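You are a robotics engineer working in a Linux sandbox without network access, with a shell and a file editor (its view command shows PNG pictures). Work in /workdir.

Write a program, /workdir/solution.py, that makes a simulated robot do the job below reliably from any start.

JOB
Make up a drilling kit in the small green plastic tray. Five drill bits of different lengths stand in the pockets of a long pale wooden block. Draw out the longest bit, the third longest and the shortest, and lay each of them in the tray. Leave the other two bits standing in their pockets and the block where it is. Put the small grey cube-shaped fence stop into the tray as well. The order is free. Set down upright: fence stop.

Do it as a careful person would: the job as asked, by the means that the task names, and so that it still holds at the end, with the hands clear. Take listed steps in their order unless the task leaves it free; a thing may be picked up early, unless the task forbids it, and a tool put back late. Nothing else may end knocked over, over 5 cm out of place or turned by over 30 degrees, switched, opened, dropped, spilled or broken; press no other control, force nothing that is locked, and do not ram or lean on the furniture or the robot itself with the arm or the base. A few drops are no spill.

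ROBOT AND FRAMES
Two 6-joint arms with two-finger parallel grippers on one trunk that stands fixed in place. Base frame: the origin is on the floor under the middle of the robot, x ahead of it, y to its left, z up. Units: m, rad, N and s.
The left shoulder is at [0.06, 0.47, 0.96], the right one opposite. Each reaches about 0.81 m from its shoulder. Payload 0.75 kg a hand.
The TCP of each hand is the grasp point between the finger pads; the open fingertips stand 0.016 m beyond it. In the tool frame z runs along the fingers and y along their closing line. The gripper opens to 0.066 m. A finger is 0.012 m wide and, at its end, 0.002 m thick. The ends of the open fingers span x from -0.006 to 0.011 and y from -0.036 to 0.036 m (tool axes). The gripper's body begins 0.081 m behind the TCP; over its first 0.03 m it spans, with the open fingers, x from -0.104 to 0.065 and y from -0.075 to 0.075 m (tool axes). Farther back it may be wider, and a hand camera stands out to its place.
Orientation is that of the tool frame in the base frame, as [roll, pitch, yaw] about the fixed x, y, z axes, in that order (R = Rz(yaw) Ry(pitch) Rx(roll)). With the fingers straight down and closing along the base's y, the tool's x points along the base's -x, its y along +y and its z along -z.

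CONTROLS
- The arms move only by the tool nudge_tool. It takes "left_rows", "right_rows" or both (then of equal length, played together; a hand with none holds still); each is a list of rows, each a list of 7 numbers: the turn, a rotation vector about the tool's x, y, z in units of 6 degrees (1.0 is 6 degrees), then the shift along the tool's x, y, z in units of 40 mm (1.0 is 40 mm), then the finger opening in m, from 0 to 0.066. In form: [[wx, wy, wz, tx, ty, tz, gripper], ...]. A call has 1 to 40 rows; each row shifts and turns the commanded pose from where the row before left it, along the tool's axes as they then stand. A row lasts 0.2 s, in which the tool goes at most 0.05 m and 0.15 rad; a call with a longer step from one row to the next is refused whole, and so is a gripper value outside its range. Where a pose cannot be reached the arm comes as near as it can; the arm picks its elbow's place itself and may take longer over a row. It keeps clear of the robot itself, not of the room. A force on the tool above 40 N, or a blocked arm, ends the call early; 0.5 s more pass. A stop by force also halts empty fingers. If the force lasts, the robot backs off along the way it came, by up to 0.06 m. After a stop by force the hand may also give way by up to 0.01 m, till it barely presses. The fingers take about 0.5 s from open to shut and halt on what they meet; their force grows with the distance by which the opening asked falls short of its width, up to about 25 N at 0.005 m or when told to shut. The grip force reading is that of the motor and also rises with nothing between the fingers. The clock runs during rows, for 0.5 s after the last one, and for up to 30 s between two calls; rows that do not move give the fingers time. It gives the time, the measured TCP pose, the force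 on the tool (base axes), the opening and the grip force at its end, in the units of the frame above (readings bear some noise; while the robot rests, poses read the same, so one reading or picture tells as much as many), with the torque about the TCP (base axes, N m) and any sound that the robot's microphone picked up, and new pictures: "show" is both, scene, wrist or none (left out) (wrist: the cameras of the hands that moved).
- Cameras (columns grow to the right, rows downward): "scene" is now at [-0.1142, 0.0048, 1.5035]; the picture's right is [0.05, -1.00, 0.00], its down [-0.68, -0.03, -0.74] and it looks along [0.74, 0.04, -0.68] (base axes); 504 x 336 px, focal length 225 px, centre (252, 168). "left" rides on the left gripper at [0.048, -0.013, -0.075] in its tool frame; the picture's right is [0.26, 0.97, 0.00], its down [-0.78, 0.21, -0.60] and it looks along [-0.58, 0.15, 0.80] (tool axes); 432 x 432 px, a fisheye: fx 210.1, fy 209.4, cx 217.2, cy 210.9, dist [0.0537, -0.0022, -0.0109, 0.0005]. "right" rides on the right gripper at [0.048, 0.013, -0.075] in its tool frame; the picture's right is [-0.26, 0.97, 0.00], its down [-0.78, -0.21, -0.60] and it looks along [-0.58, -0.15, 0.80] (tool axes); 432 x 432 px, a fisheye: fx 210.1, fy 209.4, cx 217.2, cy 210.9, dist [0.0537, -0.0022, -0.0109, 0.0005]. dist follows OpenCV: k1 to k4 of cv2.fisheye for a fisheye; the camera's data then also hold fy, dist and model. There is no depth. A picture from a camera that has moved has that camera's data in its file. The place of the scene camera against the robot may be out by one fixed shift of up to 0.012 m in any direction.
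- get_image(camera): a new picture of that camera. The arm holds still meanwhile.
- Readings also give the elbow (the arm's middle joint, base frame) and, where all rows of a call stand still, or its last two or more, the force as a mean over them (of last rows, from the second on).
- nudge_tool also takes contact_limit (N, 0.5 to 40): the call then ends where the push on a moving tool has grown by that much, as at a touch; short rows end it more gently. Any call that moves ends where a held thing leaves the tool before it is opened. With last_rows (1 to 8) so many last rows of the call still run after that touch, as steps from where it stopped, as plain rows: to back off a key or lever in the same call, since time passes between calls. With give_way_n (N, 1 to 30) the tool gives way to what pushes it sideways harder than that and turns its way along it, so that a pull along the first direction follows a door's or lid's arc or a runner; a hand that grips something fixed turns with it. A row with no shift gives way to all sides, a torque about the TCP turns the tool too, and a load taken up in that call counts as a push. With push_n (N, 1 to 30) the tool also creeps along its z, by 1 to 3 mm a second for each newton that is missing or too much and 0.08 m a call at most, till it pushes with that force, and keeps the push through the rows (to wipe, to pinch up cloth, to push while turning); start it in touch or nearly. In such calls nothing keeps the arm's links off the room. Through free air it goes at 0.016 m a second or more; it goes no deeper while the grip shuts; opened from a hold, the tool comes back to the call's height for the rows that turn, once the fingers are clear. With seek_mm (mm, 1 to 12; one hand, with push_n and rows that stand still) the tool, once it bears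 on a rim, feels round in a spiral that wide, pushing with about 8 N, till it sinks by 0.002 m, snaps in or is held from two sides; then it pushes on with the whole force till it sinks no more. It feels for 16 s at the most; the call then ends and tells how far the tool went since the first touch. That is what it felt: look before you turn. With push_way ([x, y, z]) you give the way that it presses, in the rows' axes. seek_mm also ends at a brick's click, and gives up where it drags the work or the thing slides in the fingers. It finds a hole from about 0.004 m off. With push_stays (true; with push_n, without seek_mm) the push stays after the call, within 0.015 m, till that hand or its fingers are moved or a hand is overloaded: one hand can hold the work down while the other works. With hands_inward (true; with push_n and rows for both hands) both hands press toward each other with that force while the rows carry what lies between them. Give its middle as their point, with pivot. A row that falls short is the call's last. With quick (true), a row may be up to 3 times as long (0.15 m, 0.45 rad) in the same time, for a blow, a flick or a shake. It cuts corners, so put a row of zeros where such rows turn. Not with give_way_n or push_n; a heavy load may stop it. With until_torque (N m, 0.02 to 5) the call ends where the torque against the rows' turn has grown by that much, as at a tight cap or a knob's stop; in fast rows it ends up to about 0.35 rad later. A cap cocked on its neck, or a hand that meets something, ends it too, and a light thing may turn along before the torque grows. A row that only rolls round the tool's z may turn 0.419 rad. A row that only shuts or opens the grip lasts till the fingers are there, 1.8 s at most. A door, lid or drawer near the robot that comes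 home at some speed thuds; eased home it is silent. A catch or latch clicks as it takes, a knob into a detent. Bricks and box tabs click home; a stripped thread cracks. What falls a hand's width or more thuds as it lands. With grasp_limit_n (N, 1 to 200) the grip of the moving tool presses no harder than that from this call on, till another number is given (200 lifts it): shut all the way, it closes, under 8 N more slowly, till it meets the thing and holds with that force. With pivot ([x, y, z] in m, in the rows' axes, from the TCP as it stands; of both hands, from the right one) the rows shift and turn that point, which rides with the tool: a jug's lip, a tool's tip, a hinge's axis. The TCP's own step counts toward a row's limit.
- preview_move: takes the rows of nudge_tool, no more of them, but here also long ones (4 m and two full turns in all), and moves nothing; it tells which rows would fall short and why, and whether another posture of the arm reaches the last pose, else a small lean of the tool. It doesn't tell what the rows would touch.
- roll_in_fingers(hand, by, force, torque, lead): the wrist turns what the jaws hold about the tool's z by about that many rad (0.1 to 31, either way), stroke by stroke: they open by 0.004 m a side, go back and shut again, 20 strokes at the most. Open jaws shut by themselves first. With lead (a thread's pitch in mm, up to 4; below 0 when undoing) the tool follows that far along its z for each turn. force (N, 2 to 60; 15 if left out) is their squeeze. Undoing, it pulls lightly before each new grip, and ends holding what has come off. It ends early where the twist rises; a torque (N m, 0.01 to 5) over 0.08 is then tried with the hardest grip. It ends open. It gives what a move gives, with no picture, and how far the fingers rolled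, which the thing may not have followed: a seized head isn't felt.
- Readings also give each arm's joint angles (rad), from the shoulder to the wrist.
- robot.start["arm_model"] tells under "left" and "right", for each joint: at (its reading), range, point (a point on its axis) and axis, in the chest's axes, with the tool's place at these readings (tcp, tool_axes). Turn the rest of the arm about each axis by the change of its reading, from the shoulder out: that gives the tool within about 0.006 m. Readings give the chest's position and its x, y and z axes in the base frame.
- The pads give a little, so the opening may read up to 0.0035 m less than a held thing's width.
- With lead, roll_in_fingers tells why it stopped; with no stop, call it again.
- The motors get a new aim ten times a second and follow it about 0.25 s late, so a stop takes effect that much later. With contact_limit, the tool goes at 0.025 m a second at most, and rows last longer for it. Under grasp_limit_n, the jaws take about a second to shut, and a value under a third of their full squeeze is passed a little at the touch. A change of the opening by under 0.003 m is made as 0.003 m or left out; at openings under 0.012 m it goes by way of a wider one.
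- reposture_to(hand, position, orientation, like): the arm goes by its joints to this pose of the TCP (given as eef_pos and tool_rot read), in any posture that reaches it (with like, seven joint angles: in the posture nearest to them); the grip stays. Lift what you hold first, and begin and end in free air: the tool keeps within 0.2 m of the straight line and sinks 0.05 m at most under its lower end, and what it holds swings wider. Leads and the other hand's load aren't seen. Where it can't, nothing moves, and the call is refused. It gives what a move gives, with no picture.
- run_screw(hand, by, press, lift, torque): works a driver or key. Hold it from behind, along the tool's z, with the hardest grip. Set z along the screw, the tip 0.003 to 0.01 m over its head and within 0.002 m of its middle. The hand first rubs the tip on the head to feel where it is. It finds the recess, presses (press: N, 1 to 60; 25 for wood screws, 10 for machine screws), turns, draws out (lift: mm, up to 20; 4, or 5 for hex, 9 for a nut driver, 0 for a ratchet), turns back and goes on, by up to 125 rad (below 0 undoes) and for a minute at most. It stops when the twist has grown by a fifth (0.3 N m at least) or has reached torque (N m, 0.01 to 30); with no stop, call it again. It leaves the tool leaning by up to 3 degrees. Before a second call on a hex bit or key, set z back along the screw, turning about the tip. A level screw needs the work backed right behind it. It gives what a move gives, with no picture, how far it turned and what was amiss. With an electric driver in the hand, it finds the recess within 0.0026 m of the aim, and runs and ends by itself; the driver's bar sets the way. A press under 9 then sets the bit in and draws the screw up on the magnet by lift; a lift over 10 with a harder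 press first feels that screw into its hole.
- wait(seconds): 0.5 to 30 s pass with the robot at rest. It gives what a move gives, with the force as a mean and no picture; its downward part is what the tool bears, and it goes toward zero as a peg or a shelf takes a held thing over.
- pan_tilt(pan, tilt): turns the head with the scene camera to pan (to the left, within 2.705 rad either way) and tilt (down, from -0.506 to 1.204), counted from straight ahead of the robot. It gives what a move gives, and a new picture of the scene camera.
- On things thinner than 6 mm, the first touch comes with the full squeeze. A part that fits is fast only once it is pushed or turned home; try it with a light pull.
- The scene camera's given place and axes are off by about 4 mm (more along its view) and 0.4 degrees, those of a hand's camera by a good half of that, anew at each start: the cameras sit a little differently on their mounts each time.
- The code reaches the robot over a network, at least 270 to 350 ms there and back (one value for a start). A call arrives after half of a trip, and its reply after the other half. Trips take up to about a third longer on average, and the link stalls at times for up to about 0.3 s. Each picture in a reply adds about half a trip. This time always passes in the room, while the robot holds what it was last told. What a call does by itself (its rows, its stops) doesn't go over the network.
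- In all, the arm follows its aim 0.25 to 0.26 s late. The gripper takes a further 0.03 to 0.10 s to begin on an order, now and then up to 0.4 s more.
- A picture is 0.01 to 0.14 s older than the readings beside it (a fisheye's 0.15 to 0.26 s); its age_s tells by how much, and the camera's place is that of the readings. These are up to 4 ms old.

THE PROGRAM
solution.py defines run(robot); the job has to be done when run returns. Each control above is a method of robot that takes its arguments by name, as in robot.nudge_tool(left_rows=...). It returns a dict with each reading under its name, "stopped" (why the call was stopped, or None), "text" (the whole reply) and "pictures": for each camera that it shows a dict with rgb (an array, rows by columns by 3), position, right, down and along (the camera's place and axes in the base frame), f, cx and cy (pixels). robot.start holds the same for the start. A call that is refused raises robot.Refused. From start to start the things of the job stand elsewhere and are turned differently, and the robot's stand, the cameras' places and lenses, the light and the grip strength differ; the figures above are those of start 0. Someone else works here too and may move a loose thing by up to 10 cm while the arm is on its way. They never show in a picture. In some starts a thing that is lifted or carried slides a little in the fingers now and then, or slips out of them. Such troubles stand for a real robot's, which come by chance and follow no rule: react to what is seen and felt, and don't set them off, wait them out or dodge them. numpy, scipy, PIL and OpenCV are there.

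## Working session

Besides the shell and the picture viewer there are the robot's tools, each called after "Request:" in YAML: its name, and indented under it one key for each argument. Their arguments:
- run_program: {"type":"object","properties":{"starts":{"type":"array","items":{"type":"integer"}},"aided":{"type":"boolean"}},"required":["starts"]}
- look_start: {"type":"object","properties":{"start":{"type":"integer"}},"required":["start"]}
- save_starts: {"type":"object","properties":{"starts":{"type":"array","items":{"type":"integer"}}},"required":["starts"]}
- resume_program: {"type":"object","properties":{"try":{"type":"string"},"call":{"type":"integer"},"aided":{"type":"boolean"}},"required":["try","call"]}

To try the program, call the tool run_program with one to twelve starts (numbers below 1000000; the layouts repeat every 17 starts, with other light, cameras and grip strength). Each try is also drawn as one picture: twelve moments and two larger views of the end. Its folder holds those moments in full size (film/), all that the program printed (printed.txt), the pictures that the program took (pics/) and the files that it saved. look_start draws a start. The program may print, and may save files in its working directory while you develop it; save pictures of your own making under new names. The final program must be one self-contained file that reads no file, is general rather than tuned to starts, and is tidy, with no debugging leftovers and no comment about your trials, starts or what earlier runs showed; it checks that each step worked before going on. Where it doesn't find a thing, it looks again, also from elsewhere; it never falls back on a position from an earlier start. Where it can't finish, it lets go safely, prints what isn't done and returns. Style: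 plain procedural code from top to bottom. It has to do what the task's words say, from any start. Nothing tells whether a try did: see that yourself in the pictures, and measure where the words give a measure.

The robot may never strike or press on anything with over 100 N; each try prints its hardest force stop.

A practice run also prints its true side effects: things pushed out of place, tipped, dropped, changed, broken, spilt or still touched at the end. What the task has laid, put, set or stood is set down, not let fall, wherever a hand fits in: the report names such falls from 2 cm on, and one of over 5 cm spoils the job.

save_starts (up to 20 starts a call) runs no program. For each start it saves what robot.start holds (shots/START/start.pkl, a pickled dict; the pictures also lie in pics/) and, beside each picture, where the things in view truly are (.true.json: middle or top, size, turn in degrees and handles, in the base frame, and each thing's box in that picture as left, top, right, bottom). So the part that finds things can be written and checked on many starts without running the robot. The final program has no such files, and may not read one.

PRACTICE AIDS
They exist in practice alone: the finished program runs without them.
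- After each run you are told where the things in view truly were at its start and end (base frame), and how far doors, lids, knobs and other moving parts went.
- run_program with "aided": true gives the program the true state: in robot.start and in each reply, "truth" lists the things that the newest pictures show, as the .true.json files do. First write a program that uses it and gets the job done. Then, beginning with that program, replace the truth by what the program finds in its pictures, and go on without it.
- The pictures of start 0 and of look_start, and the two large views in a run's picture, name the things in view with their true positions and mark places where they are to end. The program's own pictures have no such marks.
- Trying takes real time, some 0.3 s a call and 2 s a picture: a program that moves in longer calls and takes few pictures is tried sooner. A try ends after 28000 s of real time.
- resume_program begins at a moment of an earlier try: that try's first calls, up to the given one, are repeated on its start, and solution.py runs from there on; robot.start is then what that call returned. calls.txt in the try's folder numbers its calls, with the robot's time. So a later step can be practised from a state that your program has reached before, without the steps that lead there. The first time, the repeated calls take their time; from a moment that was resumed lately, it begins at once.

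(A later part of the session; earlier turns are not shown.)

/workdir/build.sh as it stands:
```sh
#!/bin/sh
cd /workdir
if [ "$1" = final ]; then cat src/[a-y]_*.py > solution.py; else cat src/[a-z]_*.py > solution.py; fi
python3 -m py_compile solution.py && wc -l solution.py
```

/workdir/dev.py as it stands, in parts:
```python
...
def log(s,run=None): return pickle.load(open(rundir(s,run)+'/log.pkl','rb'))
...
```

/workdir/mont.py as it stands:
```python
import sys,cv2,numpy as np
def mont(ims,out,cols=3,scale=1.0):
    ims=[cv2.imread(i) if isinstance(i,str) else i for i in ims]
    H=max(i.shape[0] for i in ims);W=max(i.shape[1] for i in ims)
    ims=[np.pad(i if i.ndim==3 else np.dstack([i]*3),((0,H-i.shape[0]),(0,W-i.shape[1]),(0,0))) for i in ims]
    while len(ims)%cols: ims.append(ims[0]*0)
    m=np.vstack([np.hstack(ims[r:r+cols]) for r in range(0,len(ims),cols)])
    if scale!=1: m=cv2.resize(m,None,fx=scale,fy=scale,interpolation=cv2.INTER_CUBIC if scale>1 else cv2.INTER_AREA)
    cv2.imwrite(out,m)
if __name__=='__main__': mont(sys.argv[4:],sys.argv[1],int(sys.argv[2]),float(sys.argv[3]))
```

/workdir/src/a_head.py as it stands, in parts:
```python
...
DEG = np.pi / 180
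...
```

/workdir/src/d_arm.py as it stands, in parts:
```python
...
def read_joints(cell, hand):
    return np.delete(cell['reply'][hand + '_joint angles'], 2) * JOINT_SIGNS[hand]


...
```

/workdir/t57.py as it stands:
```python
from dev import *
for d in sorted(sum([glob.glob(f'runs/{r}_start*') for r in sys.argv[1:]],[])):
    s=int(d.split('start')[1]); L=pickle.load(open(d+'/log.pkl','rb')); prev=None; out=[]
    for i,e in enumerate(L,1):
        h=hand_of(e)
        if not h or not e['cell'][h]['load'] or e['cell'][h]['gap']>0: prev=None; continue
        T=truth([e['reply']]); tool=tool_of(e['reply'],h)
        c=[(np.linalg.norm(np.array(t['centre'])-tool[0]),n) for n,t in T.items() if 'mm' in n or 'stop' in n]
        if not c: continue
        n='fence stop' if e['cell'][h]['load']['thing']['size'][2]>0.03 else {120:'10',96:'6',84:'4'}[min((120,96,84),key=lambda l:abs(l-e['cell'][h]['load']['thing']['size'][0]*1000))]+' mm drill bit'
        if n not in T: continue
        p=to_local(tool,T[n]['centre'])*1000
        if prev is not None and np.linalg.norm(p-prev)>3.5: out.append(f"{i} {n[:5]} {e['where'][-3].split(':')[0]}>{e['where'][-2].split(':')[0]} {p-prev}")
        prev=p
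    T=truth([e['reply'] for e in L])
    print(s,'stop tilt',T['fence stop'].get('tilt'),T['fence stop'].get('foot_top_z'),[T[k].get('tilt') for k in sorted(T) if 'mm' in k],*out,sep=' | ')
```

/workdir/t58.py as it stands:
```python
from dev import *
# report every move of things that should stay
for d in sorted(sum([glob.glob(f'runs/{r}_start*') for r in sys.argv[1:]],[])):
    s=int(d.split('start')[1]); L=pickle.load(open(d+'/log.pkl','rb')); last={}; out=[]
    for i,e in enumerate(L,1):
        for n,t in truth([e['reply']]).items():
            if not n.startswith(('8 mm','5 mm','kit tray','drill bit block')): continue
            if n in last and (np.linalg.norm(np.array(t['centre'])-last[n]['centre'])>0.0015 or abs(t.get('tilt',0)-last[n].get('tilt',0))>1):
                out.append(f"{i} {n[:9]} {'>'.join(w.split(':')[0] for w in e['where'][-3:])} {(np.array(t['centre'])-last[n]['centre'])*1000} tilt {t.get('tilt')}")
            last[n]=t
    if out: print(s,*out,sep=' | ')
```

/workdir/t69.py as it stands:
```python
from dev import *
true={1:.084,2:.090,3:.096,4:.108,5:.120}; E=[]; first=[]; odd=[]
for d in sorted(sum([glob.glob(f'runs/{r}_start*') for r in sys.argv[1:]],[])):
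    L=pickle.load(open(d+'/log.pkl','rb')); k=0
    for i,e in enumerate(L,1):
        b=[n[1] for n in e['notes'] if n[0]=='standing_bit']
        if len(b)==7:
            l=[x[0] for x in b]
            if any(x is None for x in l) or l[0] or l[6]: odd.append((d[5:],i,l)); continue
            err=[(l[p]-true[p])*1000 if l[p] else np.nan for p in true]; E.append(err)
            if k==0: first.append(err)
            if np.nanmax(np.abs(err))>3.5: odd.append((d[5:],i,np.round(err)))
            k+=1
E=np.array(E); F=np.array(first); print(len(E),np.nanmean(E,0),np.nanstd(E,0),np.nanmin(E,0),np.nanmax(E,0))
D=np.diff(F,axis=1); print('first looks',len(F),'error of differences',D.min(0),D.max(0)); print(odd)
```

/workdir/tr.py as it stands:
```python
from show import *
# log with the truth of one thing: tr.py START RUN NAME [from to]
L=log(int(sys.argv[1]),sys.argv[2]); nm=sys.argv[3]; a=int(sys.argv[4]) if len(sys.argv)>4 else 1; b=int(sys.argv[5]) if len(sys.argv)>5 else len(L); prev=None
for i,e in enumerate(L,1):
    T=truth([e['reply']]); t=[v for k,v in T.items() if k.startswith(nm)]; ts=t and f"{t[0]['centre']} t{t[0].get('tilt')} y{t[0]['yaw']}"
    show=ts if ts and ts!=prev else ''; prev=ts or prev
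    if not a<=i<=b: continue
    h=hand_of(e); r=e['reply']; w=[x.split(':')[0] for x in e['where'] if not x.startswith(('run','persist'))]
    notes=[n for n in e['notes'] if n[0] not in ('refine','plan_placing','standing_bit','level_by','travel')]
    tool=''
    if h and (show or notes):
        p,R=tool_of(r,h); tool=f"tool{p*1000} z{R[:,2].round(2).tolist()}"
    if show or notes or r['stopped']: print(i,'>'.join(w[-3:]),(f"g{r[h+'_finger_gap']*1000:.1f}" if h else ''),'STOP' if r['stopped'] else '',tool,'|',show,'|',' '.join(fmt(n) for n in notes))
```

```bash
cd /workdir; python3 t58.py 031 028 2>&1 | tail -20; echo --; python3 t57.py 031 2>&1 | cut -c1-150| tail -12; echo --; python3 t62.py 031 028 2>&1 | cut -c1-130 | tail -24; echo --; python3 t69.py 031 2>&1 | tail; cat show.py
```

```text
234 | 147 drill bit move_by_block>move_to>travel [0. 2. 0.] tilt 0 | 147 8 mm dril move_by_block>move_to>travel [1. 2. 0.] tilt 0
--
177 | stop tilt | 1 | [0.866, 0.909] | [91, 93, 0, 92, 0] | 85 10 mm put_in_tray>carry_over [ -4.3 -16.1   1.9] | 117 6 mm  put_in_tray>carry_over [ -
180 | stop tilt | 1 | [0.866, 0.909] | [91, 93, 0, 92, 0] | 97 10 mm put_in_tray>carry_over [-6.9 -5.1  1.1] | 131 6 mm  put_in_tray>carry_over [-6.8 
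205 | stop tilt | 1 | [0.866, 0.909] | [91, 93, 0, 92, 0] | 82 10 mm put_in_tray>carry_over [ 9.1 31.4 -4.3] | 110 6 mm  move_by_block>move_to [-1.4 -
212 | stop tilt | 1 | [0.866, 0.909] | [91, 93, 0, 92, 0] | 87 10 mm put_in_tray>carry_over [ 2.5  8.2 -0.4] | 120 6 mm  put_in_tray>carry_over [ 2.8 
219 | stop tilt | 1 | [0.866, 0.909] | [91, 93, 0, 92, 0] | 80 10 mm put_in_tray>carry_over [ 3.  17.7 -1.5] | 110 6 mm  put_in_tray>carry_over [ 3.  
224 | stop tilt | 1 | [0.866, 0.909] | [91, 93, 0, 92, 0] | 30 fence put_in_tray>carry_over [-3.7 -2.5  0.4] | 78 10 mm put_in_tray>carry_over [ -5.8 
227 | stop tilt | 1 | [0.866, 0.909] | [91, 93, 0, 92, 0] | 32 fence put_in_tray>carry_over [ 3.2  9.  -3.1] | 84 10 mm put_in_tray>carry_over [10.5 1
234 | stop tilt | 1 | [0.866, 0.909] | [91, 93, 0, 92, 0] | 38 fence put_in_tray>carry_over [-3.4  1.  -5.9] | 88 10 mm put_in_tray>carry_over [ 2.2  
238 | stop tilt | 1 | [0.866, 0.909] | [91, 93, 0, 92, 0] | 30 fence put_in_tray>carry_over [0.5 5.5 2.6]
254 | stop tilt | 1 | [0.866, 0.909] | [91, 93, 0, 92, 0] | 33 fence put_in_tray>carry_over [-2.6  1.3 -4. ]
284 | stop tilt | 1 | [0.866, 0.909] | [91, 93, 0, 92, 0] | 98 10 mm put_in_tray>carry_over [ -8.5 -14.8   3.5] | 127 6 mm  put_in_tray>carry_over [ -
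296 | stop tilt | 1 | [0.866, 0.909] | [91, 93, 0, 92, 0] | 81 10 mm put_in_tray>carry_over [ -4.6 -16.5   2.3] | 113 6 mm  put_in_tray>carry_over [ -
--
028_start170 32 g42 tilt 43 h 0.026 [0, 1, 1, 1, 1, 1, 1, 1, 1, 1, 1, 1] 
028_start171 30 g41 tilt 25 h 0.026 [0, 1, 0, 1, 1, 1, 1, 1] 
028_start173 30 g41 tilt 24 h 0.026 [0, 1, 0, 2, 2, 1, 1, 1, 1] 
028_start175 32 g49 tilt 24 h 0.026 [0, 0, 3, 3, 2, 1, 1] 
028_start177 49 g49 tilt 26 h 0.026 [0, 1, 0, 1, 1, 1, 1, 2, 1, 1, 1] 
028_start178 29 g49 tilt 46 h 0.026 [0, 0] SLIP rise:850
028_start178 48 g49 tilt 40 h 0.026 [0, 1, 1, 1, 1, 0, 1, 1] 
028_start182 31 g49 tilt 41 h 0.026 [0, 1, 0, 2, 2, 1, 1, 1, 1] 
028_start183 32 g49 tilt 45 h 0.026 [0, 1, 1, 1, 1, 3, 2, 3, 1] 
028_start185 30 g49 tilt 24 h 0.026 [0, 0, 0, 1, 1, 1, 1, 1, 1, 1] 
031_start177 31 g49 tilt 25 h 0.026 [0, 1, 0, 0, 0, 1, 1, 1, 1, 1] 
031_start180 47 g41 tilt 25 h 0.026 [0, 1, 0, 1, 1, 1, 1, 1, 1] 
031_start205 29 g40 tilt 26 h 0.026 [0, 1, 0, 1, 1, 1, 1, 1] 
031_start212 33 g49 tilt 45 h 0.026 [0, 1, 0, 3, 3, 3, 3, 1] 
031_start219 29 g49 tilt 24 h 0.026 [0, 0, 1, 1, 1, 1, 1, 1, 1] 
031_start224 27 g41 tilt 24 h 0.026 [0, 1, 0, 2, 2, 1, 1, 1, 1] 
031_start227 29 g49 tilt 22 h 0.026 [0, 1, 0, 2, 2, 1, 1, 1] 
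031_start234 35 g49 tilt 45 h 0.026 [0, 1, 1, 2, 2, 3, 2, 3, 1] 
031_start238 27 g43 tilt 43 h 0.026 [0, 1, 0, 1, 1, 0, 0, 1, 1, 1] 
031_start254 30 g49 tilt 35 h 0.037 [0, 1, 1, 3, 3, 2, 2, 2, 1] 
031_start284 45 g49 tilt 26 h 0.026 [0, 1, 0, 1, 1, 2, 1, 1, 1] 
031_start296 30 g49 tilt 25 h 0.026 [0, 1, 0, 1, 1, 1, 2, 1] 
--
96 [-0.4 -0.4 -0.7 -0.3  0.2] [0.9 1.  1.2 1.2 1.3] [-2. -2. -3. -5. -2.] [2. 3. 2. 4. 5.]
first looks 12 error of differences [-1. -3.  0. -1.] [1. 1. 3. 1.]
[('031_start180', 71, array([-2., -2., -1., -5., -2.])), ('031_start205', 7, array([2., 3., 2., 4., 5.]))]
from dev import *
def fmt(n):
    name,o,t=n
    if name=='travel': return f'miss{(o[2][0]-o[1][0])*1000}'
    if name=='refine': return f'r{o}'
    if name=='fit_lying_bit': return f'lying{o[0][0]*1000}{round(bearing(o[0][1][:,0])/DEG)} mark {o[1]:.2f}'
    if name=='fit_stop' and o is not None and np.shape(o[1])==(): return fmt((name,o[0],t))+f' m{o[1]:.2f}'
    if name.startswith(('fit_','refit_','right_way')) or name=='level_by':
        if o is None: return name+' None'
        if isinstance(o,tuple) and np.shape(o[1])==(3,3): return f'{name}{o[0]*1000}{round(bearing(o[1][:,0])/DEG)},{o[1][:2,2]/DEG}'
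    if name.startswith('plan'): return name+(' None' if o is None else '')
    return f'{name} {o}'
if __name__=='__main__':
    L=log(int(sys.argv[1]),sys.argv[4] if len(sys.argv)>4 else None); a=int(sys.argv[2]) if len(sys.argv)>2 else 1; b=int(sys.argv[3]) if len(sys.argv)>3 else len(L)
    for i,e in enumerate(L,1):
        if not a<=i<=b: continue
        h=hand_of(e); r=e['reply']; w=[x for x in e['where'] if not x.startswith(('run','persist'))]
        notes=[n for n in e['notes']]
        rs=[n for n in notes if n[0]=='refine']; notes=[n for n in notes if n[0]!='refine']
        print(i,'>'.join(x.split(':')[0] if k else x for k,x in enumerate(w[-3:])),(f"g{r[h+'_finger_gap']*1000:.0f}" if h else ''),r['stopped'] or '',' '.join(fmt(n) for n in notes if n[0] not in ('plan_placing','standing_bit')),max([n[1] for n in rs[1:]]) if len(rs)>1 else '')
```

```bash
cd /workdir && python3 - <<'E'
from dev import *
L=log(212,'031')
for i,e in enumerate(L,1):
    if any(w.startswith('loaded_hand') for w in e['where']): print('loaded',i,e['where'])
    t=[n for n in e['notes'] if n[0]=='travel']
    if t and any(w.startswith('move_to') for w in e['where']):
        m=(t[0][1][2][0]-t[0][1][1][0])*1000
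        if np.linalg.norm(m)>7: print(i,e['where'][-4:],m)
E
echo; python3 show.py 234 140 150 031 | cut -c1-220; python3 tr.py 234 031 "8 mm" 140 150 | cut -c1-200
```

```text
34 ['pick_up:1356', 'rise:860', 'move_to:843', 'travel:836'] [-0.6  1.3 -9.1]
82 ['draw_out:1426', 'move_by_block:1372', 'move_to:843', 'travel:836'] [ 0.1 -0.8 -9.9]
84 ['draw_out:1427', 'move_by_block:1372', 'move_to:843', 'travel:836'] [-1.3 -0.7 21.5]
loaded 85 ['bring_each:1493', 'persist:1482', 'bring:1455', 'loaded_hand:1436', 'rise:860', 'move_to:843', 'travel:836']
85 ['loaded_hand:1436', 'rise:860', 'move_to:843', 'travel:836'] [ 0.  -1.4 -9.9]
loaded 86 ['bring_each:1493', 'persist:1482', 'bring:1455', 'loaded_hand:1436', 'rise:860', 'move_to:843', 'travel:836']
95 ['set_down:1256', 'rise:860', 'move_to:843', 'travel:836'] [ 2.  -0.1 -9.9]
101 ['go_over:880', 'rise:860', 'move_to:843', 'travel:836'] [-0.1 -1.9 -7.8]
115 ['draw_out:1426', 'move_by_block:1372', 'move_to:843', 'travel:836'] [ -2.4  -1.4 -10.3]
117 ['draw_out:1427', 'move_by_block:1372', 'move_to:843', 'travel:836'] [ 0.4  2.1 -8.5]
118 ['draw_out:1427', 'move_by_block:1372', 'move_to:843', 'travel:836'] [-0.4  1.2 -7. ]
125 ['set_down:1256', 'rise:860', 'move_to:843', 'travel:836'] [  1.5   1.2 -11.1]
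147 ['draw_out:1426', 'move_by_block:1372', 'move_to:843', 'travel:836'] [ -1.1   0.7 -12.1]
149 ['draw_out:1427', 'move_by_block:1372', 'move_to:843', 'travel:836'] [  1.    0.5 -11.2]
160 ['set_down:1256', 'rise:860', 'move_to:843', 'travel:836'] [-1.1  0.1 -9.8]
166 ['go_over:880', 'rise:860', 'move_to:843', 'travel:836'] [ 1.9 -0.  -7.3]

140 settle_by_block:1379>see_block>look g20  fit_block[655.8 123.9 859.5]-135,[ 0.5 -0.3] level_by[658.1 123.8 861.1]-135,[ 0.1 -0.2] 
141 move_by_block:1372>move_to>travel g20  miss[ 1.3  1.9 -0.2] 
142 move_by_block:1372>move_to>travel g20  miss[-0.4 -2.1  0.6] 
143 move_by_block:1372>move_to>travel g20  miss[-1.7 -1.4 -3.8] 
144 move_by_block:1372>move_to>travel g20  miss[ 0.4  0.3 -0.6] 
145 settle_by_block:1379>see_block>look g20  fit_block[658.  122.9 861.4]-135,[-0.1  0.2] level_by[657.3 123.1 861. ]-135,[-0.   0.1] 
146 draw_out:1417>grasp>set_gap g3   
147 move_by_block:1372>move_to>travel g3  miss[ 0.2  2.8 -9.2] 
148 move_by_block:1372>move_to>travel g3  miss[-0.3 -0.4  4.2] 
149 move_by_block:1372>move_to>travel g3  miss[-0.7  1.5 -1.5] 
150 move_by_block:1372>move_to>travel g3  miss[ -1.7  -1.2 -10.5] 
140 settle_by_block>see_block>look g20.5  tool[668.4 191.8 938.6] z[0.58, -0.58, -0.57] |  | fit_block[655.8 123.9 859.5]-135,[ 0.5 -0.3]
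145 settle_by_block>see_block>look g20.5  tool[690.3 173.  923.8] z[0.57, -0.59, -0.57] |  | fit_block[658.  122.9 861.4]-135,[-0.1  0.2]
147 move_by_block>move_to>travel g2.7  tool[690.7 176.1 942.2] z[0.57, -0.57, -0.59] | [0.63, 0.108, 0.918] t0 y-135.0 | 
```

```bash
cd /workdir && python3 - <<'E'
from dev import *
np.set_printoptions(precision=2)
L=log(212,'031')
for i in range(79,89):
    e=L[i-1]; c=dict(L[i]['cell']); c['reply']=e['reply']; h='left'
    q=read_joints(c,h); t=[n for n in e['notes'] if n[0]=='travel']
    print(i,e['where'][-3:][0],'q',q/DEG,'lag',(q-c[h]['aim'])/DEG,c[h]['ways'].astype(int),(t[0][1][2][0]-t[0][1][1][0])*1000 if t else '',len(e['args'].get('left_rows',[])),e['reply']['left_ft_force'])
print(L[83]['reply']['text'][:600])
M=[]
for d in sorted(glob.glob('runs/03[1]_start*')+glob.glob('runs/02[78]_start*')):
    L=pickle.load(open(d+'/log.pkl','rb'))
    for i,e in enumerate(L,1):
        t=[n for n in e['notes'] if n[0]=='travel']
        if t and any(w.startswith('move_to') for w in e['where']):
            m=(t[0][1][2][0]-t[0][1][1][0])*1000
            if np.linalg.norm(m)>13: print(d[5:],i,[w.split(':')[0] for w in e['where'][-5:-2]],m.round(0))
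E
```

```text
79 move_by_block:1372 q [-42.8   35.52  66.98  -3.09  34.09   2.92] lag [ 0.1   2.46  0.13  0.03 -0.09 -0.02] [-1 -1  1  1  1 -1] [-0.63  0.86 -3.09] 3 [16.2, -14.4, -0.7]
80 settle_by_block:1379 q [-42.8   35.41  67.09  -2.98  34.21   2.92] lag [ 0.1   2.34  0.25  0.15  0.03 -0.02] [-1 -1  1  1  1 -1]  1 [7.4, -5.6, -4.3]
81 draw_out:1417 q [-42.91  35.41  67.09  -2.58  34.32   2.52] lag [-0.01  2.34  0.25  0.55  0.14 -0.42] [ 1 -1 -1 -1  1 -1]  3 [7.2, -5.7, 0.4]
82 move_by_block:1372 q [-42.69  35.18  63.6   -3.5   38.79   3.61] lag [ 0.01  3.26  0.63 -0.32  0.16  0.67] [-1 -1  1  1  1 -1] [ 0.14 -0.78 -9.95] 10 [-0.9, -1.1, -9.6]
83 move_by_block:1372 q [-42.69  34.32  63.6   -2.58  39.08   2.41] lag [ 0.21  3.33 -0.22 -0.25  0.44  0.55] [-1 -1 -1  1 -1 -1] [ 0.62  1.37 -0.91] 5 [14.7, -12.4, -3.6]
84 move_by_block:1372 q [-47.21  39.3   46.98   1.78  48.01  -3.72] lag [ 0.1   1.02 -0.21 -0.26  0.77  0.35] [-1 -1  1  1 -1 -1] [-1.3  -0.74 21.49] 17 [-17.6, 20.5, -9.0]
85 rise:860 q [-47.21  27.22  55.81   1.2   52.31  -3.21] lag [ 0.1   2.99  0.05 -0.68  0.43  0.56] [-1 -1 -1  1 -1 -1] [ 0.03 -1.43 -9.88] 10 [20.1, -20.9, 9.0]
86 rise:860 q [-47.21  26.3   55.81   2.12  51.91  -4.01] lag [ 0.1   2.77  0.96 -0.27  0.1   0.17] [-1  1 -1  1 -1  1] [0.94 1.2  1.3 ] 3 [4.5, -5.0, -4.1]
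87 put_in_tray:1261 q [-57.3   44.29  51.62  14.9   46.98 155.39] lag [ 0.17  0.69  0.21 -0.29  0.53  0.28] [-1  1 -1  1 -1  1] [ 1.34 -0.42  5.32] 36 [-12.2, 19.9, 0.0]
88 bring:1455 q [-57.3   44.4   51.51  14.9   46.98 155.39] lag [ 0.17  0.8   0.1  -0.29  0.53  0.28] [-1  1  1  1 -1 -1]  1 [-11.4, 17.7, -0.8]
time: 177.2
left_eef_pos: [0.5245, -0.0244, 1.0342]
left_tool_rot: [-3.117, 0.797, 2.384]
left_ft_force: [-17.6, 20.5, -9.0]
left_wrist_torque: [-0.29, -0.14, 0.0]
left_finger_gap: 0.0086
left_finger_force: 29.2
left_joint angles: [0.824, 0.686, 0.0, 0.82, -0.031, 0.838, 0.065]
left_elbow: [0.2211, 0.2968, 1.154]
right_eef_pos: [0.2468, -0.5514, 1.1187]
right_tool_rot: [-3.126, 0.15, -3.082]
right_ft_force: [0.2, -0.4, 0.1]
right_wrist_torque: [0.01, -0.06, 0.05]
right_finger_gap: 0.066
right_finger_force: 0.0
right_joint angles: [-0.473, -0.581, 0.0, 1.908, 0.063, 1.679, -0.522]
right_elbow: 
028_start178 100 ['take', 'draw_out', 'move_by_block'] [-3.  2. 15.]
031_start212 84 ['take', 'draw_out', 'move_by_block'] [-1. -1. 21.]
031_start238 28 ['take', 'pick_up', 'rise'] [ -1.   1. -13.]
031_start254 111 ['take', 'draw_out', 'move_by_block'] [ -3.   0. -14.]
```

```bash
cd /workdir && ./build.sh final && cp -r src old/src_v5 && awk 'length>120{print FNR": "length}' solution.py; grep -n -i -E "truth|pickle|open\(|debug|trial|start [0-9]|earlier" solution.py; md5sum solution.py
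```

```text
1532 solution.py
1521:    # Later work may have shifted what was put in earlier.
90e0e41832bd59aa5a96607b1478b668  solution.py
```

Request:
run_program:
  starts: [1003,1004,1005,1006,1007,1008,1009,1010,1011,1012,1013,1014]

```text
start 1003: the program ran to its end; ended at 407 s after 179 calls; force stops 0; side effects: none; picture: runs/032_start1003/film.png
truly, at the start (base frame, m): 10 mm drill bit middle [0.502, 0.05, 0.924], turned -135.0 degrees; kit tray top [0.424, -0.099, 0.866], turned -45.0 degrees; fence stop middle [0.711, -0.197, 0.884], turned 57.0 degrees; kit tray middle [0.424, -0.099, 0.877], turned -45.0 degrees; 8 mm drill bit middle [0.523, 0.071, 0.918], turned -135.0 degrees; drill bit block middle [0.544, 0.092, 0.872], turned -135.0 degrees
truly, at the end (base frame, m): 10 mm drill bit middle [0.436, -0.071, 0.87], turned 50.0 degrees; kit tray top [0.424, -0.099, 0.866], turned -45.0 degrees; 6 mm drill bit middle [0.413, -0.081, 0.869], turned 55.0 degrees; 4 mm drill bit middle [0.377, -0.092, 0.868], turned 45.0 degrees; fence stop middle [0.446, -0.15, 0.887], turned 43.0 degrees
The kit is made up.

start 1004: the program ran to its end; ended at 353 s after 157 calls; force stops 0; side effects: none; picture: runs/032_start1004/film.png
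truly, at the start (base frame, m): 10 mm drill bit middle [0.502, 0.05, 0.924], turned -135.0 degrees; kit tray top [0.424, -0.099, 0.866], turned -45.0 degrees; 6 mm drill bit middle [0.544, 0.092, 0.912], turned -135.0 degrees; 4 mm drill bit middle [0.587, 0.134, 0.906], turned -135.0 degrees; fence stop middle [0.555, -0.269, 0.884], turned 45.0 degrees; kit tray middle [0.424, -0.099, 0.877], turned -45.0 degrees; 8 mm drill bit middle [0.523, 0.071, 0.918], turned -135.0 degrees; 5 mm drill bit middle [0.566, 0.113, 0.909], turned -135.0 degrees; drill bit block middle [0.544, 0.092, 0.872], turned -135.0 degrees
truly, at the end (base frame, m): 10 mm drill bit middle [0.44, -0.068, 0.87], turned 49.0 degrees; kit tray top [0.424, -0.099, 0.866], turned -45.0 degrees; 6 mm drill bit middle [0.409, -0.071, 0.869], turned 49.0 degrees; 4 mm drill bit middle [0.384, -0.093, 0.868], turned 45.0 degrees; fence stop middle [0.449, -0.15, 0.888], turned 126.0 degrees
The kit is made up.

start 1005: the program ran to its end; ended at 497 s after 213 calls; force stops 0; side effects: none; picture: runs/032_start1005/film.png
truly, at the start (base frame, m): 10 mm drill bit middle [0.573, 0.12, 0.924], turned -135.0 degrees; kit tray top [0.495, -0.028, 0.866], turned -45.0 degrees; 6 mm drill bit middle [0.615, 0.163, 0.912], turned -135.0 degrees; 4 mm drill bit middle [0.658, 0.205, 0.906], turned -135.0 degrees; fence stop middle [0.627, -0.211, 0.884], turned -32.0 degrees; kit tray middle [0.495, -0.028, 0.877], turned -45.0 degrees; 8 mm drill bit middle [0.594, 0.141, 0.918], turned -135.0 degrees; drill bit block middle [0.615, 0.163, 0.872], turned -135.0 degrees; 5 mm drill bit middle [0.636, 0.184, 0.909], turned -135.0 degrees
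truly, at the end (base frame, m): 10 mm drill bit middle [0.517, 0.0, 0.87], turned 54.0 degrees; kit tray top [0.496, -0.028, 0.866], turned -45.0 degrees; 6 mm drill bit middle [0.478, -0.002, 0.869], turned 60.0 degrees; 4 mm drill bit middle [0.455, -0.017, 0.868], turned 57.0 degrees; fence stop middle [0.526, -0.073, 0.888], turned 35.0 degrees
Trouble: the fence stop is no longer where it was.
Trouble: the fence stop has slipped out of the fingers.
The kit is made up.

start 1006: the program ran to its end; ended at 380 s after 162 calls; force stops 0; side effects: none; picture: runs/032_start1006/film.png
truly, at the start (base frame, m): 10 mm drill bit middle [0.502, 0.12, 0.924], turned -135.0 degrees; kit tray top [0.424, -0.028, 0.866], turned -45.0 degrees; 6 mm drill bit middle [0.544, 0.163, 0.912], turned -135.0 degrees; 4 mm drill bit middle [0.587, 0.205, 0.906], turned -135.0 degrees; fence stop middle [0.53, -0.159, 0.884], turned -6.0 degrees; kit tray middle [0.424, -0.028, 0.877], turned -45.0 degrees; 8 mm drill bit middle [0.523, 0.141, 0.918], turned -135.0 degrees; drill bit block middle [0.544, 0.163, 0.872], turned -135.0 degrees; 5 mm drill bit middle [0.566, 0.184, 0.909], turned -135.0 degrees
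truly, at the end (base frame, m): 10 mm drill bit middle [0.443, 0.004, 0.87], turned 50.0 degrees; kit tray top [0.424, -0.028, 0.866], turned -45.0 degrees; 6 mm drill bit middle [0.412, -0.002, 0.869], turned 44.0 degrees; 4 mm drill bit middle [0.388, -0.021, 0.869], turned 45.0 degrees; fence stop middle [0.447, -0.075, 0.887], turned 70.0 degrees
The kit is made up.

start 1007: the program ran to its end; ended at 385 s after 168 calls; force stops 0; side effects: none; picture: runs/032_start1007/film.png
truly, at the start (base frame, m): 10 mm drill bit middle [0.573, 0.12, 0.924], turned -135.0 degrees; kit tray top [0.495, -0.028, 0.866], turned -45.0 degrees; fence stop middle [0.582, -0.165, 0.884], turned -3.0 degrees; kit tray middle [0.495, -0.028, 0.877], turned -45.0 degrees; 8 mm drill bit middle [0.594, 0.142, 0.918], turned -135.0 degrees
truly, at the end (base frame, m): 10 mm drill bit middle [0.514, 0.007, 0.87], turned 55.0 degrees; kit tray top [0.495, -0.028, 0.866], turned -45.0 degrees; 6 mm drill bit middle [0.479, -0.002, 0.869], turned 50.0 degrees; 4 mm drill bit middle [0.449, -0.02, 0.868], turned 49.0 degrees; fence stop middle [0.52, -0.076, 0.887], turned 20.0 degrees
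The kit is made up.

start 1008: the program ran to its end; ended at 387 s after 169 calls; force stops 0; side effects: none; picture: runs/032_start1008/film.png
truly, at the start (base frame, m): 10 mm drill bit middle [0.502, 0.05, 0.924], turned -135.0 degrees; kit tray top [0.424, -0.099, 0.866], turned -45.0 degrees; 6 mm drill bit middle [0.544, 0.092, 0.912], turned -135.0 degrees; 4 mm drill bit middle [0.587, 0.134, 0.906], turned -135.0 degrees; fence stop middle [0.583, -0.305, 0.884], turned -52.0 degrees; kit tray middle [0.424, -0.099, 0.877], turned -45.0 degrees; 8 mm drill bit middle [0.523, 0.071, 0.918], turned -135.0 degrees; 5 mm drill bit middle [0.566, 0.113, 0.909], turned -135.0 degrees; drill bit block middle [0.544, 0.092, 0.872], turned -135.0 degrees
truly, at the end (base frame, m): 10 mm drill bit middle [0.443, -0.064, 0.87], turned 50.0 degrees; kit tray top [0.424, -0.099, 0.866], turned -45.0 degrees; 6 mm drill bit middle [0.412, -0.074, 0.869], turned 46.0 degrees; 4 mm drill bit middle [0.385, -0.092, 0.868], turned 44.0 degrees; fence stop middle [0.442, -0.149, 0.887], turned -71.0 degrees
The kit is made up.

start 1009: the program ran to its end; ended at 409 s after 180 calls; force stops 0; side effects: none; picture: runs/032_start1009/film.png
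truly, at the start (base frame, m): 10 mm drill bit middle [0.467, 0.085, 0.924], turned -135.0 degrees; kit tray top [0.389, -0.064, 0.866], turned -45.0 degrees; 6 mm drill bit middle [0.509, 0.127, 0.912], turned -135.0 degrees; 4 mm drill bit middle [0.552, 0.17, 0.906], turned -135.0 degrees; fence stop middle [0.535, -0.165, 0.884], turned 139.0 degrees; kit tray middle [0.389, -0.063, 0.877], turned -45.0 degrees; 8 mm drill bit middle [0.488, 0.106, 0.918], turned -135.0 degrees; 5 mm drill bit middle [0.53, 0.149, 0.909], turned -135.0 degrees; drill bit block middle [0.509, 0.127, 0.872], turned -135.0 degrees
truly, at the end (base frame, m): 10 mm drill bit middle [0.405, -0.033, 0.87], turned 50.0 degrees; kit tray top [0.389, -0.063, 0.866], turned -45.0 degrees; 6 mm drill bit middle [0.374, -0.037, 0.869], turned 49.0 degrees; 4 mm drill bit middle [0.348, -0.058, 0.868], turned 44.0 degrees; fence stop middle [0.414, -0.111, 0.887], turned 110.0 degrees
Trouble: the fence stop has slipped out of the fingers.
The kit is made up.

start 1010: the program ran to its end; ended at 441 s after 196 calls; force stops 0; side effects: none; picture: runs/032_start1010/film.png
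truly, at the start (base frame, m): 10 mm drill bit middle [0.537, 0.085, 0.924], turned -135.0 degrees; kit tray top [0.46, -0.064, 0.866], turned -45.0 degrees; 4 mm drill bit middle [0.622, 0.17, 0.906], turned -135.0 degrees; fence stop middle [0.608, -0.221, 0.884], turned -29.0 degrees; kit tray middle [0.459, -0.063, 0.877], turned -45.0 degrees; 8 mm drill bit middle [0.559, 0.106, 0.918], turned -135.0 degrees; drill bit block middle [0.58, 0.127, 0.872], turned -135.0 degrees
truly, at the end (base frame, m): 10 mm drill bit middle [0.474, -0.034, 0.87], turned 51.0 degrees; kit tray top [0.46, -0.064, 0.866], turned -45.0 degrees; 6 mm drill bit middle [0.442, -0.041, 0.869], turned 45.0 degrees; 4 mm drill bit middle [0.417, -0.053, 0.868], turned 45.0 degrees; fence stop middle [0.478, -0.112, 0.887], turned -67.0 degrees
Trouble: the fence stop is no longer where it was.
The kit is made up.

start 1011: the program ran to its end; ended at 387 s after 164 calls; force stops 0; side effects: none; picture: runs/032_start1011/film.png
truly, at the start (base frame, m): 10 mm drill bit middle [0.537, 0.014, 0.924], turned -135.0 degrees; kit tray top [0.46, -0.134, 0.866], turned -45.0 degrees; 4 mm drill bit middle [0.622, 0.099, 0.906], turned -135.0 degrees; fence stop middle [0.658, -0.178, 0.884], turned -105.0 degrees; kit tray middle [0.459, -0.134, 0.877], turned -45.0 degrees; drill bit block middle [0.58, 0.057, 0.872], turned -135.0 degrees
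truly, at the end (base frame, m): 10 mm drill bit middle [0.478, -0.1, 0.87], turned 50.0 degrees; kit tray top [0.46, -0.134, 0.866], turned -45.0 degrees; 6 mm drill bit middle [0.445, -0.108, 0.869], turned 45.0 degrees; 4 mm drill bit middle [0.418, -0.124, 0.868], turned 45.0 degrees; fence stop middle [0.482, -0.185, 0.887], turned -71.0 degrees
The kit is made up.

start 1012: the program ran to its end; ended at 381 s after 163 calls; force stops 0; side effects: none; picture: runs/032_start1012/film.png
truly, at the start (base frame, m): 10 mm drill bit middle [0.467, 0.085, 0.924], turned -135.0 degrees; kit tray top [0.389, -0.064, 0.866], turned -45.0 degrees; 6 mm drill bit middle [0.509, 0.127, 0.912], turned -135.0 degrees; 4 mm drill bit middle [0.552, 0.17, 0.906], turned -135.0 degrees; fence stop middle [0.475, -0.226, 0.884], turned -97.0 degrees; kit tray middle [0.389, -0.063, 0.877], turned -45.0 degrees; 8 mm drill bit middle [0.488, 0.106, 0.918], turned -135.0 degrees; drill bit block middle [0.509, 0.127, 0.872], turned -135.0 degrees; 5 mm drill bit middle [0.53, 0.149, 0.909], turned -135.0 degrees
truly, at the end (base frame, m): 10 mm drill bit middle [0.406, -0.032, 0.87], turned 49.0 degrees; kit tray top [0.389, -0.064, 0.866], turned -45.0 degrees; 6 mm drill bit middle [0.376, -0.039, 0.869], turned 50.0 degrees; 4 mm drill bit middle [0.348, -0.054, 0.868], turned 45.0 degrees; fence stop middle [0.413, -0.113, 0.887], turned 35.0 degrees
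The kit is made up.

start 1013: the program ran to its end; ended at 399 s after 174 calls; force stops 0; side effects: none; picture: runs/032_start1013/film.png
truly, at the start (base frame, m): 10 mm drill bit middle [0.573, 0.05, 0.924], turned -135.0 degrees; kit tray top [0.495, -0.099, 0.866], turned -45.0 degrees; 6 mm drill bit middle [0.615, 0.092, 0.912], turned -135.0 degrees; 4 mm drill bit middle [0.658, 0.134, 0.906], turned -135.0 degrees; fence stop middle [0.593, -0.247, 0.884], turned -11.0 degrees; kit tray middle [0.495, -0.099, 0.877], turned -45.0 degrees; 8 mm drill bit middle [0.594, 0.071, 0.918], turned -135.0 degrees; drill bit block middle [0.615, 0.092, 0.872], turned -135.0 degrees; 5 mm drill bit middle [0.636, 0.113, 0.909], turned -135.0 degrees
truly, at the end (base frame, m): 10 mm drill bit middle [0.513, -0.065, 0.87], turned 49.0 degrees; kit tray top [0.495, -0.099, 0.866], turned -45.0 degrees; 6 mm drill bit middle [0.478, -0.073, 0.869], turned 45.0 degrees; 4 mm drill bit middle [0.449, -0.089, 0.868], turned 45.0 degrees; fence stop middle [0.52, -0.146, 0.887], turned 20.0 degrees
The kit is made up.

start 1014: the program ran to its end; ended at 405 s after 180 calls; force stops 0; side effects: none; picture: runs/032_start1014/film.png
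truly, at the start (base frame, m): 10 mm drill bit middle [0.502, 0.05, 0.924], turned -135.0 degrees; kit tray top [0.424, -0.099, 0.866], turned -45.0 degrees; fence stop middle [0.664, -0.124, 0.884], turned -25.0 degrees; kit tray middle [0.424, -0.099, 0.877], turned -45.0 degrees; 8 mm drill bit middle [0.523, 0.071, 0.918], turned -135.0 degrees; drill bit block middle [0.544, 0.092, 0.872], turned -135.0 degrees
truly, at the end (base frame, m): 10 mm drill bit middle [0.441, -0.071, 0.87], turned 51.0 degrees; kit tray top [0.426, -0.103, 0.866], turned -44.0 degrees; 6 mm drill bit middle [0.407, -0.078, 0.869], turned 45.0 degrees; 4 mm drill bit middle [0.385, -0.098, 0.868], turned 46.0 degrees; fence stop middle [0.464, -0.155, 0.888], turned -60.0 degrees
Trouble: something is in the way of the right hand.
The kit is made up.
```

```bash
cd /workdir && ls runs/032_start1014 runs/032_start1014/pics | head -30; cat > fin.py <<'E'
import sys,glob,cv2,numpy as np
from mont import mont
ims=[]
for d in sorted(glob.glob(f'runs/{sys.argv[1]}_start*')):
    P=sorted(p for p in glob.glob(d+'/pics/*.png') if 'scene' not in p)
    for p in P[-2:]:
        im=cv2.imread(p)[:260,20:412].copy(); cv2.putText(im,d.split('start')[1],(4,250),0,.6,(0,255,255),2); ims.append(im)
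mont(ims,'my/m.png',4,1.0)
E
python3 fin.py 032
```

```text
runs/032_start1014:
calls.txt
film
film.png
pics
printed.txt
solution.py

runs/032_start1014/pics:
000_left.json
000_left.png
000_right.json
000_right.png
000_scene.json
000_scene.png
003_scene.json
003_scene.png
008_left.json
008_left.png
011_scene.json
011_scene.png
012_scene.json
012_scene.png
017_right.json
017_right.png
024_right.json
024_right.png
034_right.json
034_right.png
037_right.json
```

View /workdir/my/m.png

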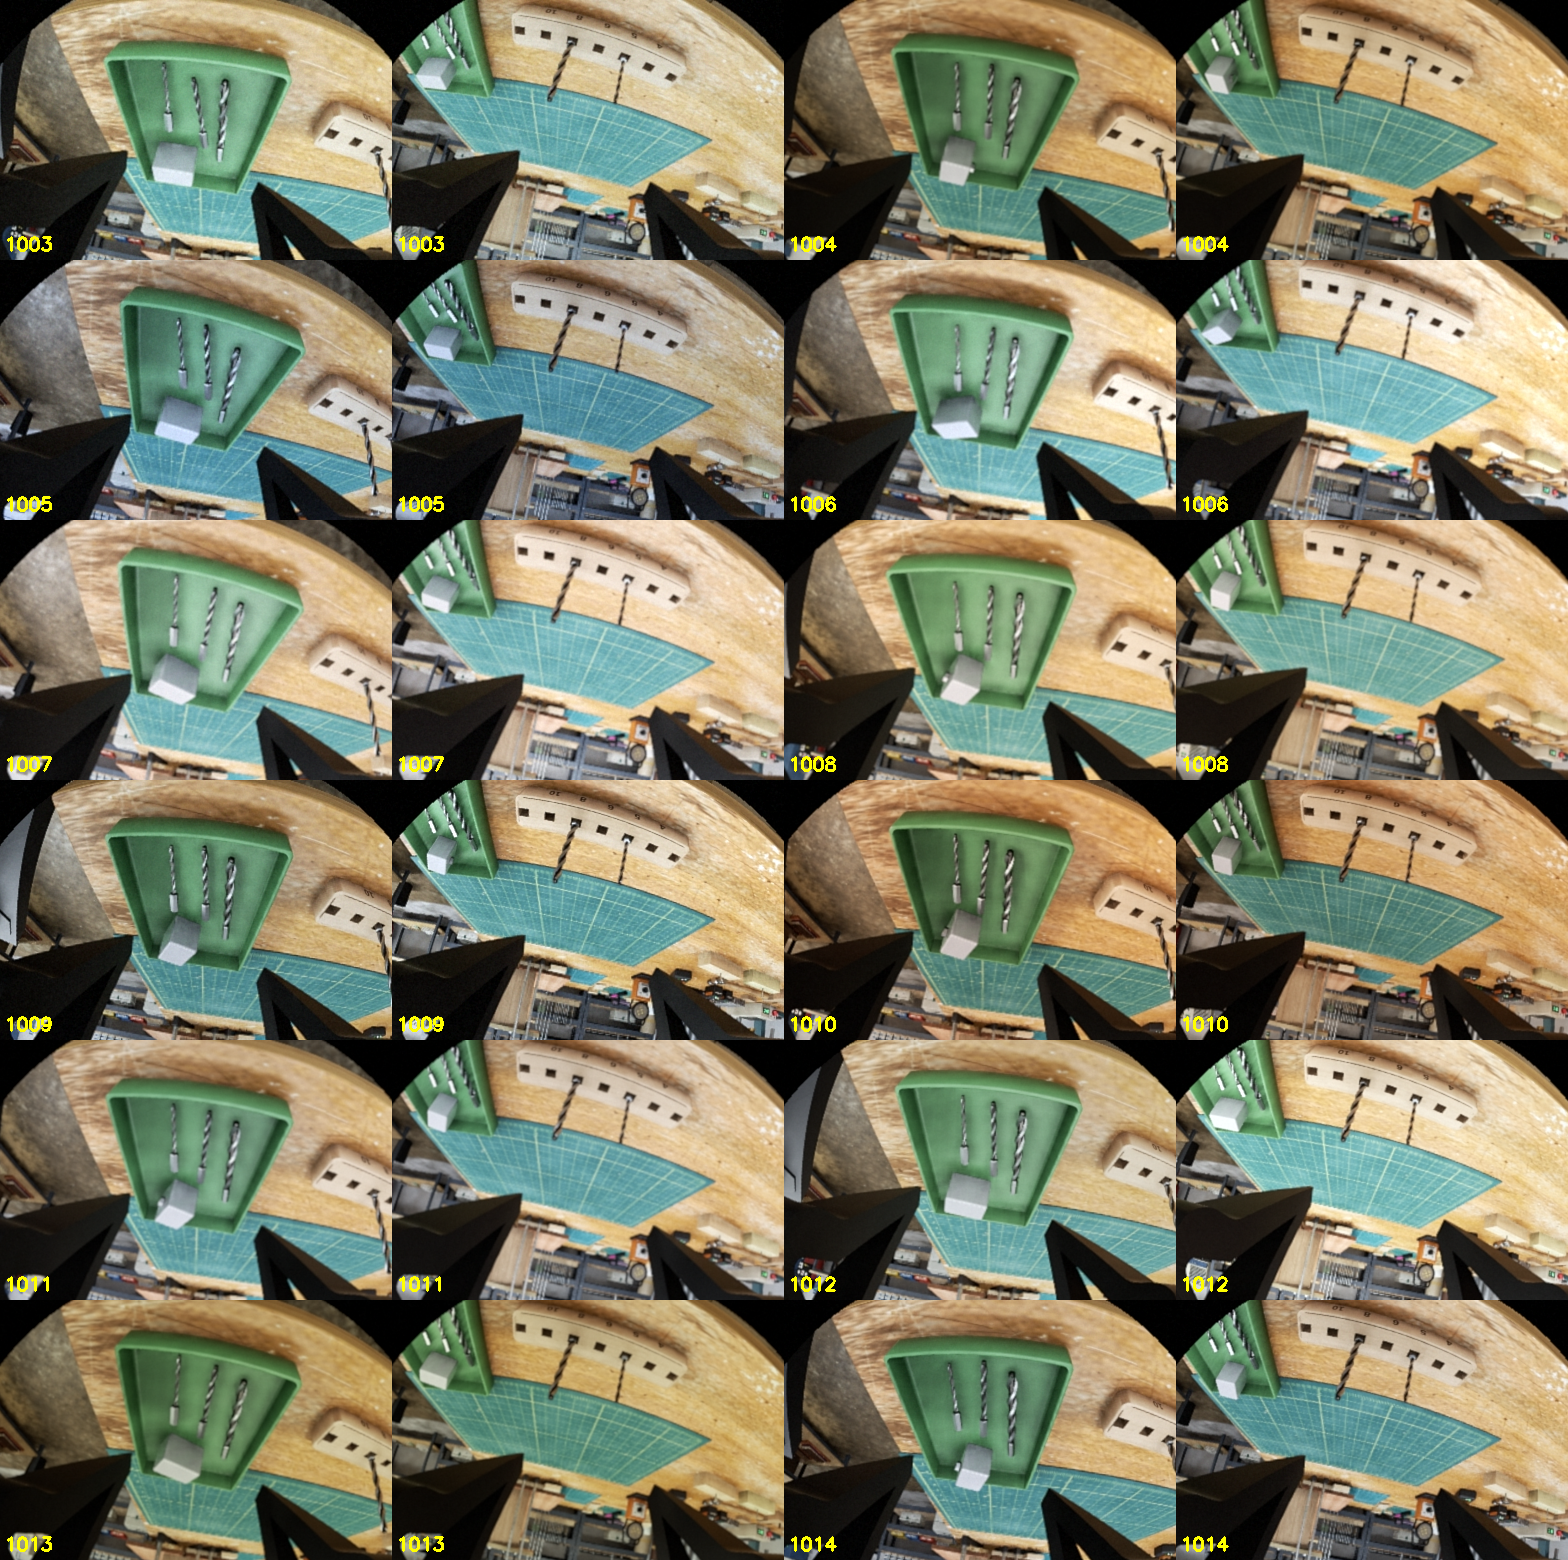

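```bash
cd /workdir && sed -n 30,75p runs/032_start1014/calls.txt | cut -c1-170; python3 - <<'E'
import glob,cv2
from mont import mont
ims=[]
for s,n in ((1014,(3,9)),(1005,(5,11)),(1009,(2,8))):
    P=sorted(glob.glob(f'runs/032_start{s}/pics/*right.png'))[n[0]:n[1]]
    for p in P:
        im=cv2.imread(p)[:330].copy(); cv2.putText(im,f'{s} {p[-13:-10]}',(4,320),0,.6,(0,255,255),2); ims.append(im)
    ims+= [ims[-1]*0]*(6-len(P))
mont(ims,'my/m.png',6,.65)
E
```

```text
30 58.4 s nudge_tool
31 59.8 s nudge_tool
32 61.2 s nudge_tool
33 62.6 s nudge_tool
34 64.2 s nudge_tool
35 67.0 s nudge_tool
36 68.4 s nudge_tool
37 76.3 s nudge_tool
38 77.3 s nudge_tool
39 80.2 s nudge_tool
40 82.0 s nudge_tool
41 83.6 s nudge_tool
42 87.6 s nudge_tool
43 92.5 s nudge_tool
44 93.5 s nudge_tool
45 96.8 s nudge_tool
46 98.4 s nudge_tool
47 99.8 s nudge_tool
48 101.2 s nudge_tool
49 102.8 s nudge_tool
50 106.0 s nudge_tool
51 109.2 s nudge_tool
52 110.6 s reposture_to
53 112.6 s nudge_tool
54 114.0 s nudge_tool
55 115.0 s nudge_tool
56 127.3 s nudge_tool
57 129.6 s reposture_to
58 131.8 s reposture_to
59 133.2 s nudge_tool
60 134.6 s nudge_tool
61 135.6 s nudge_tool
62 137.6 s reposture_to
63 138.9 s nudge_tool
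64 140.3 s nudge_tool
65 141.3 s nudge_tool
66 143.3 s reposture_to
67 144.7 s nudge_tool
68 146.1 s nudge_tool
69 147.1 s nudge_tool
70 149.2 s reposture_to
71 151.0 s nudge_tool
72 152.4 s nudge_tool
73 153.4 s nudge_tool
74 159.1 s nudge_tool
75 160.6 s reposture_to
```

View /workdir/my/m.png

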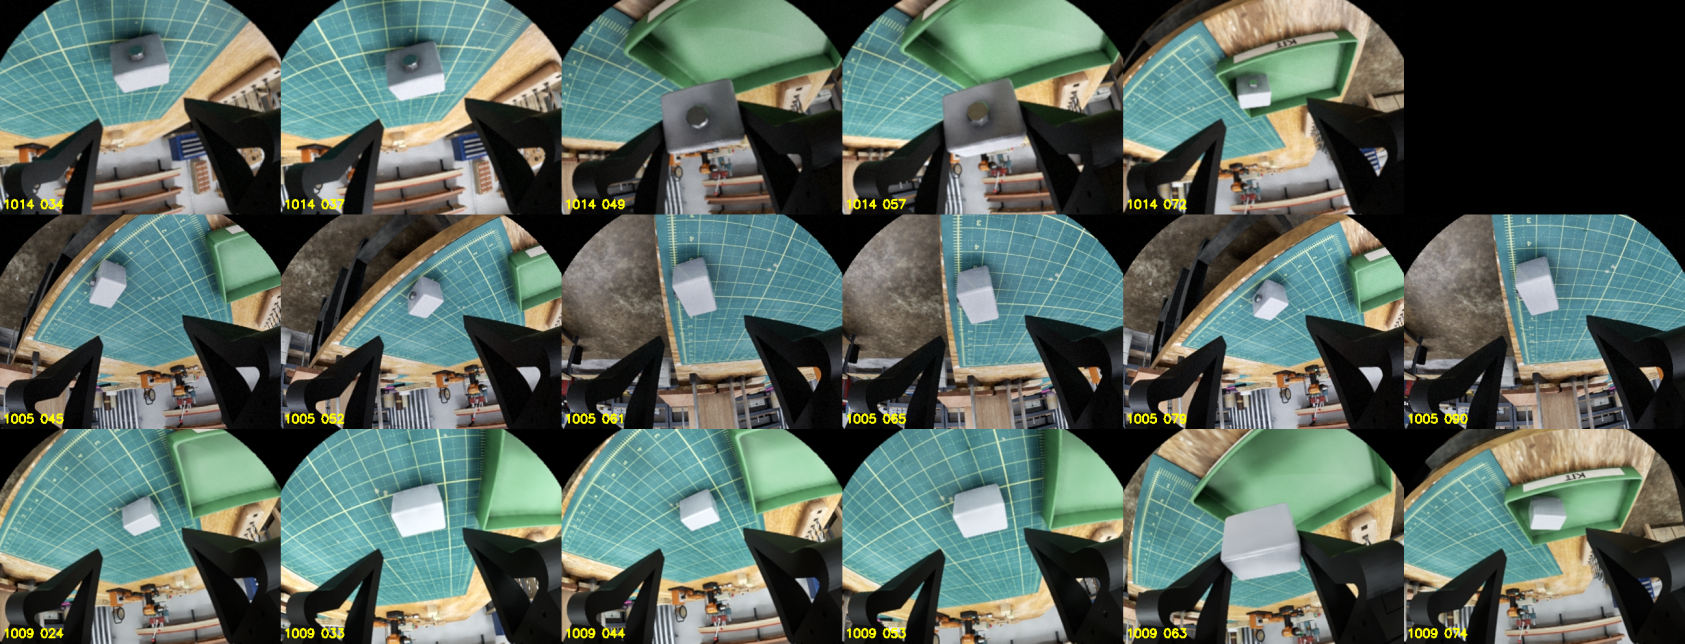

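```bash
cd /workdir && cp solution.py old/solution_v5_final.py && cat > solution.py <<'E'
import pickle
def run(robot):
    r = robot.wait(seconds=0.5)
    r2 = robot.get_image(camera='right')
    pickle.dump((robot.start, r, r2), open('state.pkl', 'wb'))
    print(r2['right_eef_pos'] if 'right_eef_pos' in r2 else r['right_eef_pos'], r['right_tool_rot'], r['right_finger_gap'], r['right_ft_force'])
    for t in r2.get('truth', []):
        if 'centre' in t and t['name'] in ('fence stop', 'kit tray'): print({k: v for k, v in t.items() if k not in ('box', 'size')})
E
python3 - <<'E'
import json
for n in ('034','037','049','057'):
    j=json.load(open(f'/workdir/runs/032_start1014/pics/{n}_right.json')); print(n,{k:j[k] for k in j if k in ('position','along')})
E
```

```text
034 {'position': [0.6061, -0.2105, 0.967], 'along': [0.5424, 0.8232, -0.1676]}
037 {'position': [0.5969, -0.2081, 0.9595], 'along': [0.5523, 0.8176, -0.1625]}
049 {'position': [0.3621, -0.1769, 0.9775], 'along': [0.9196, 0.3619, -0.1525]}
057 {'position': [0.3602, -0.1737, 0.9813], 'along': [0.9191, 0.3705, -0.134]}
```

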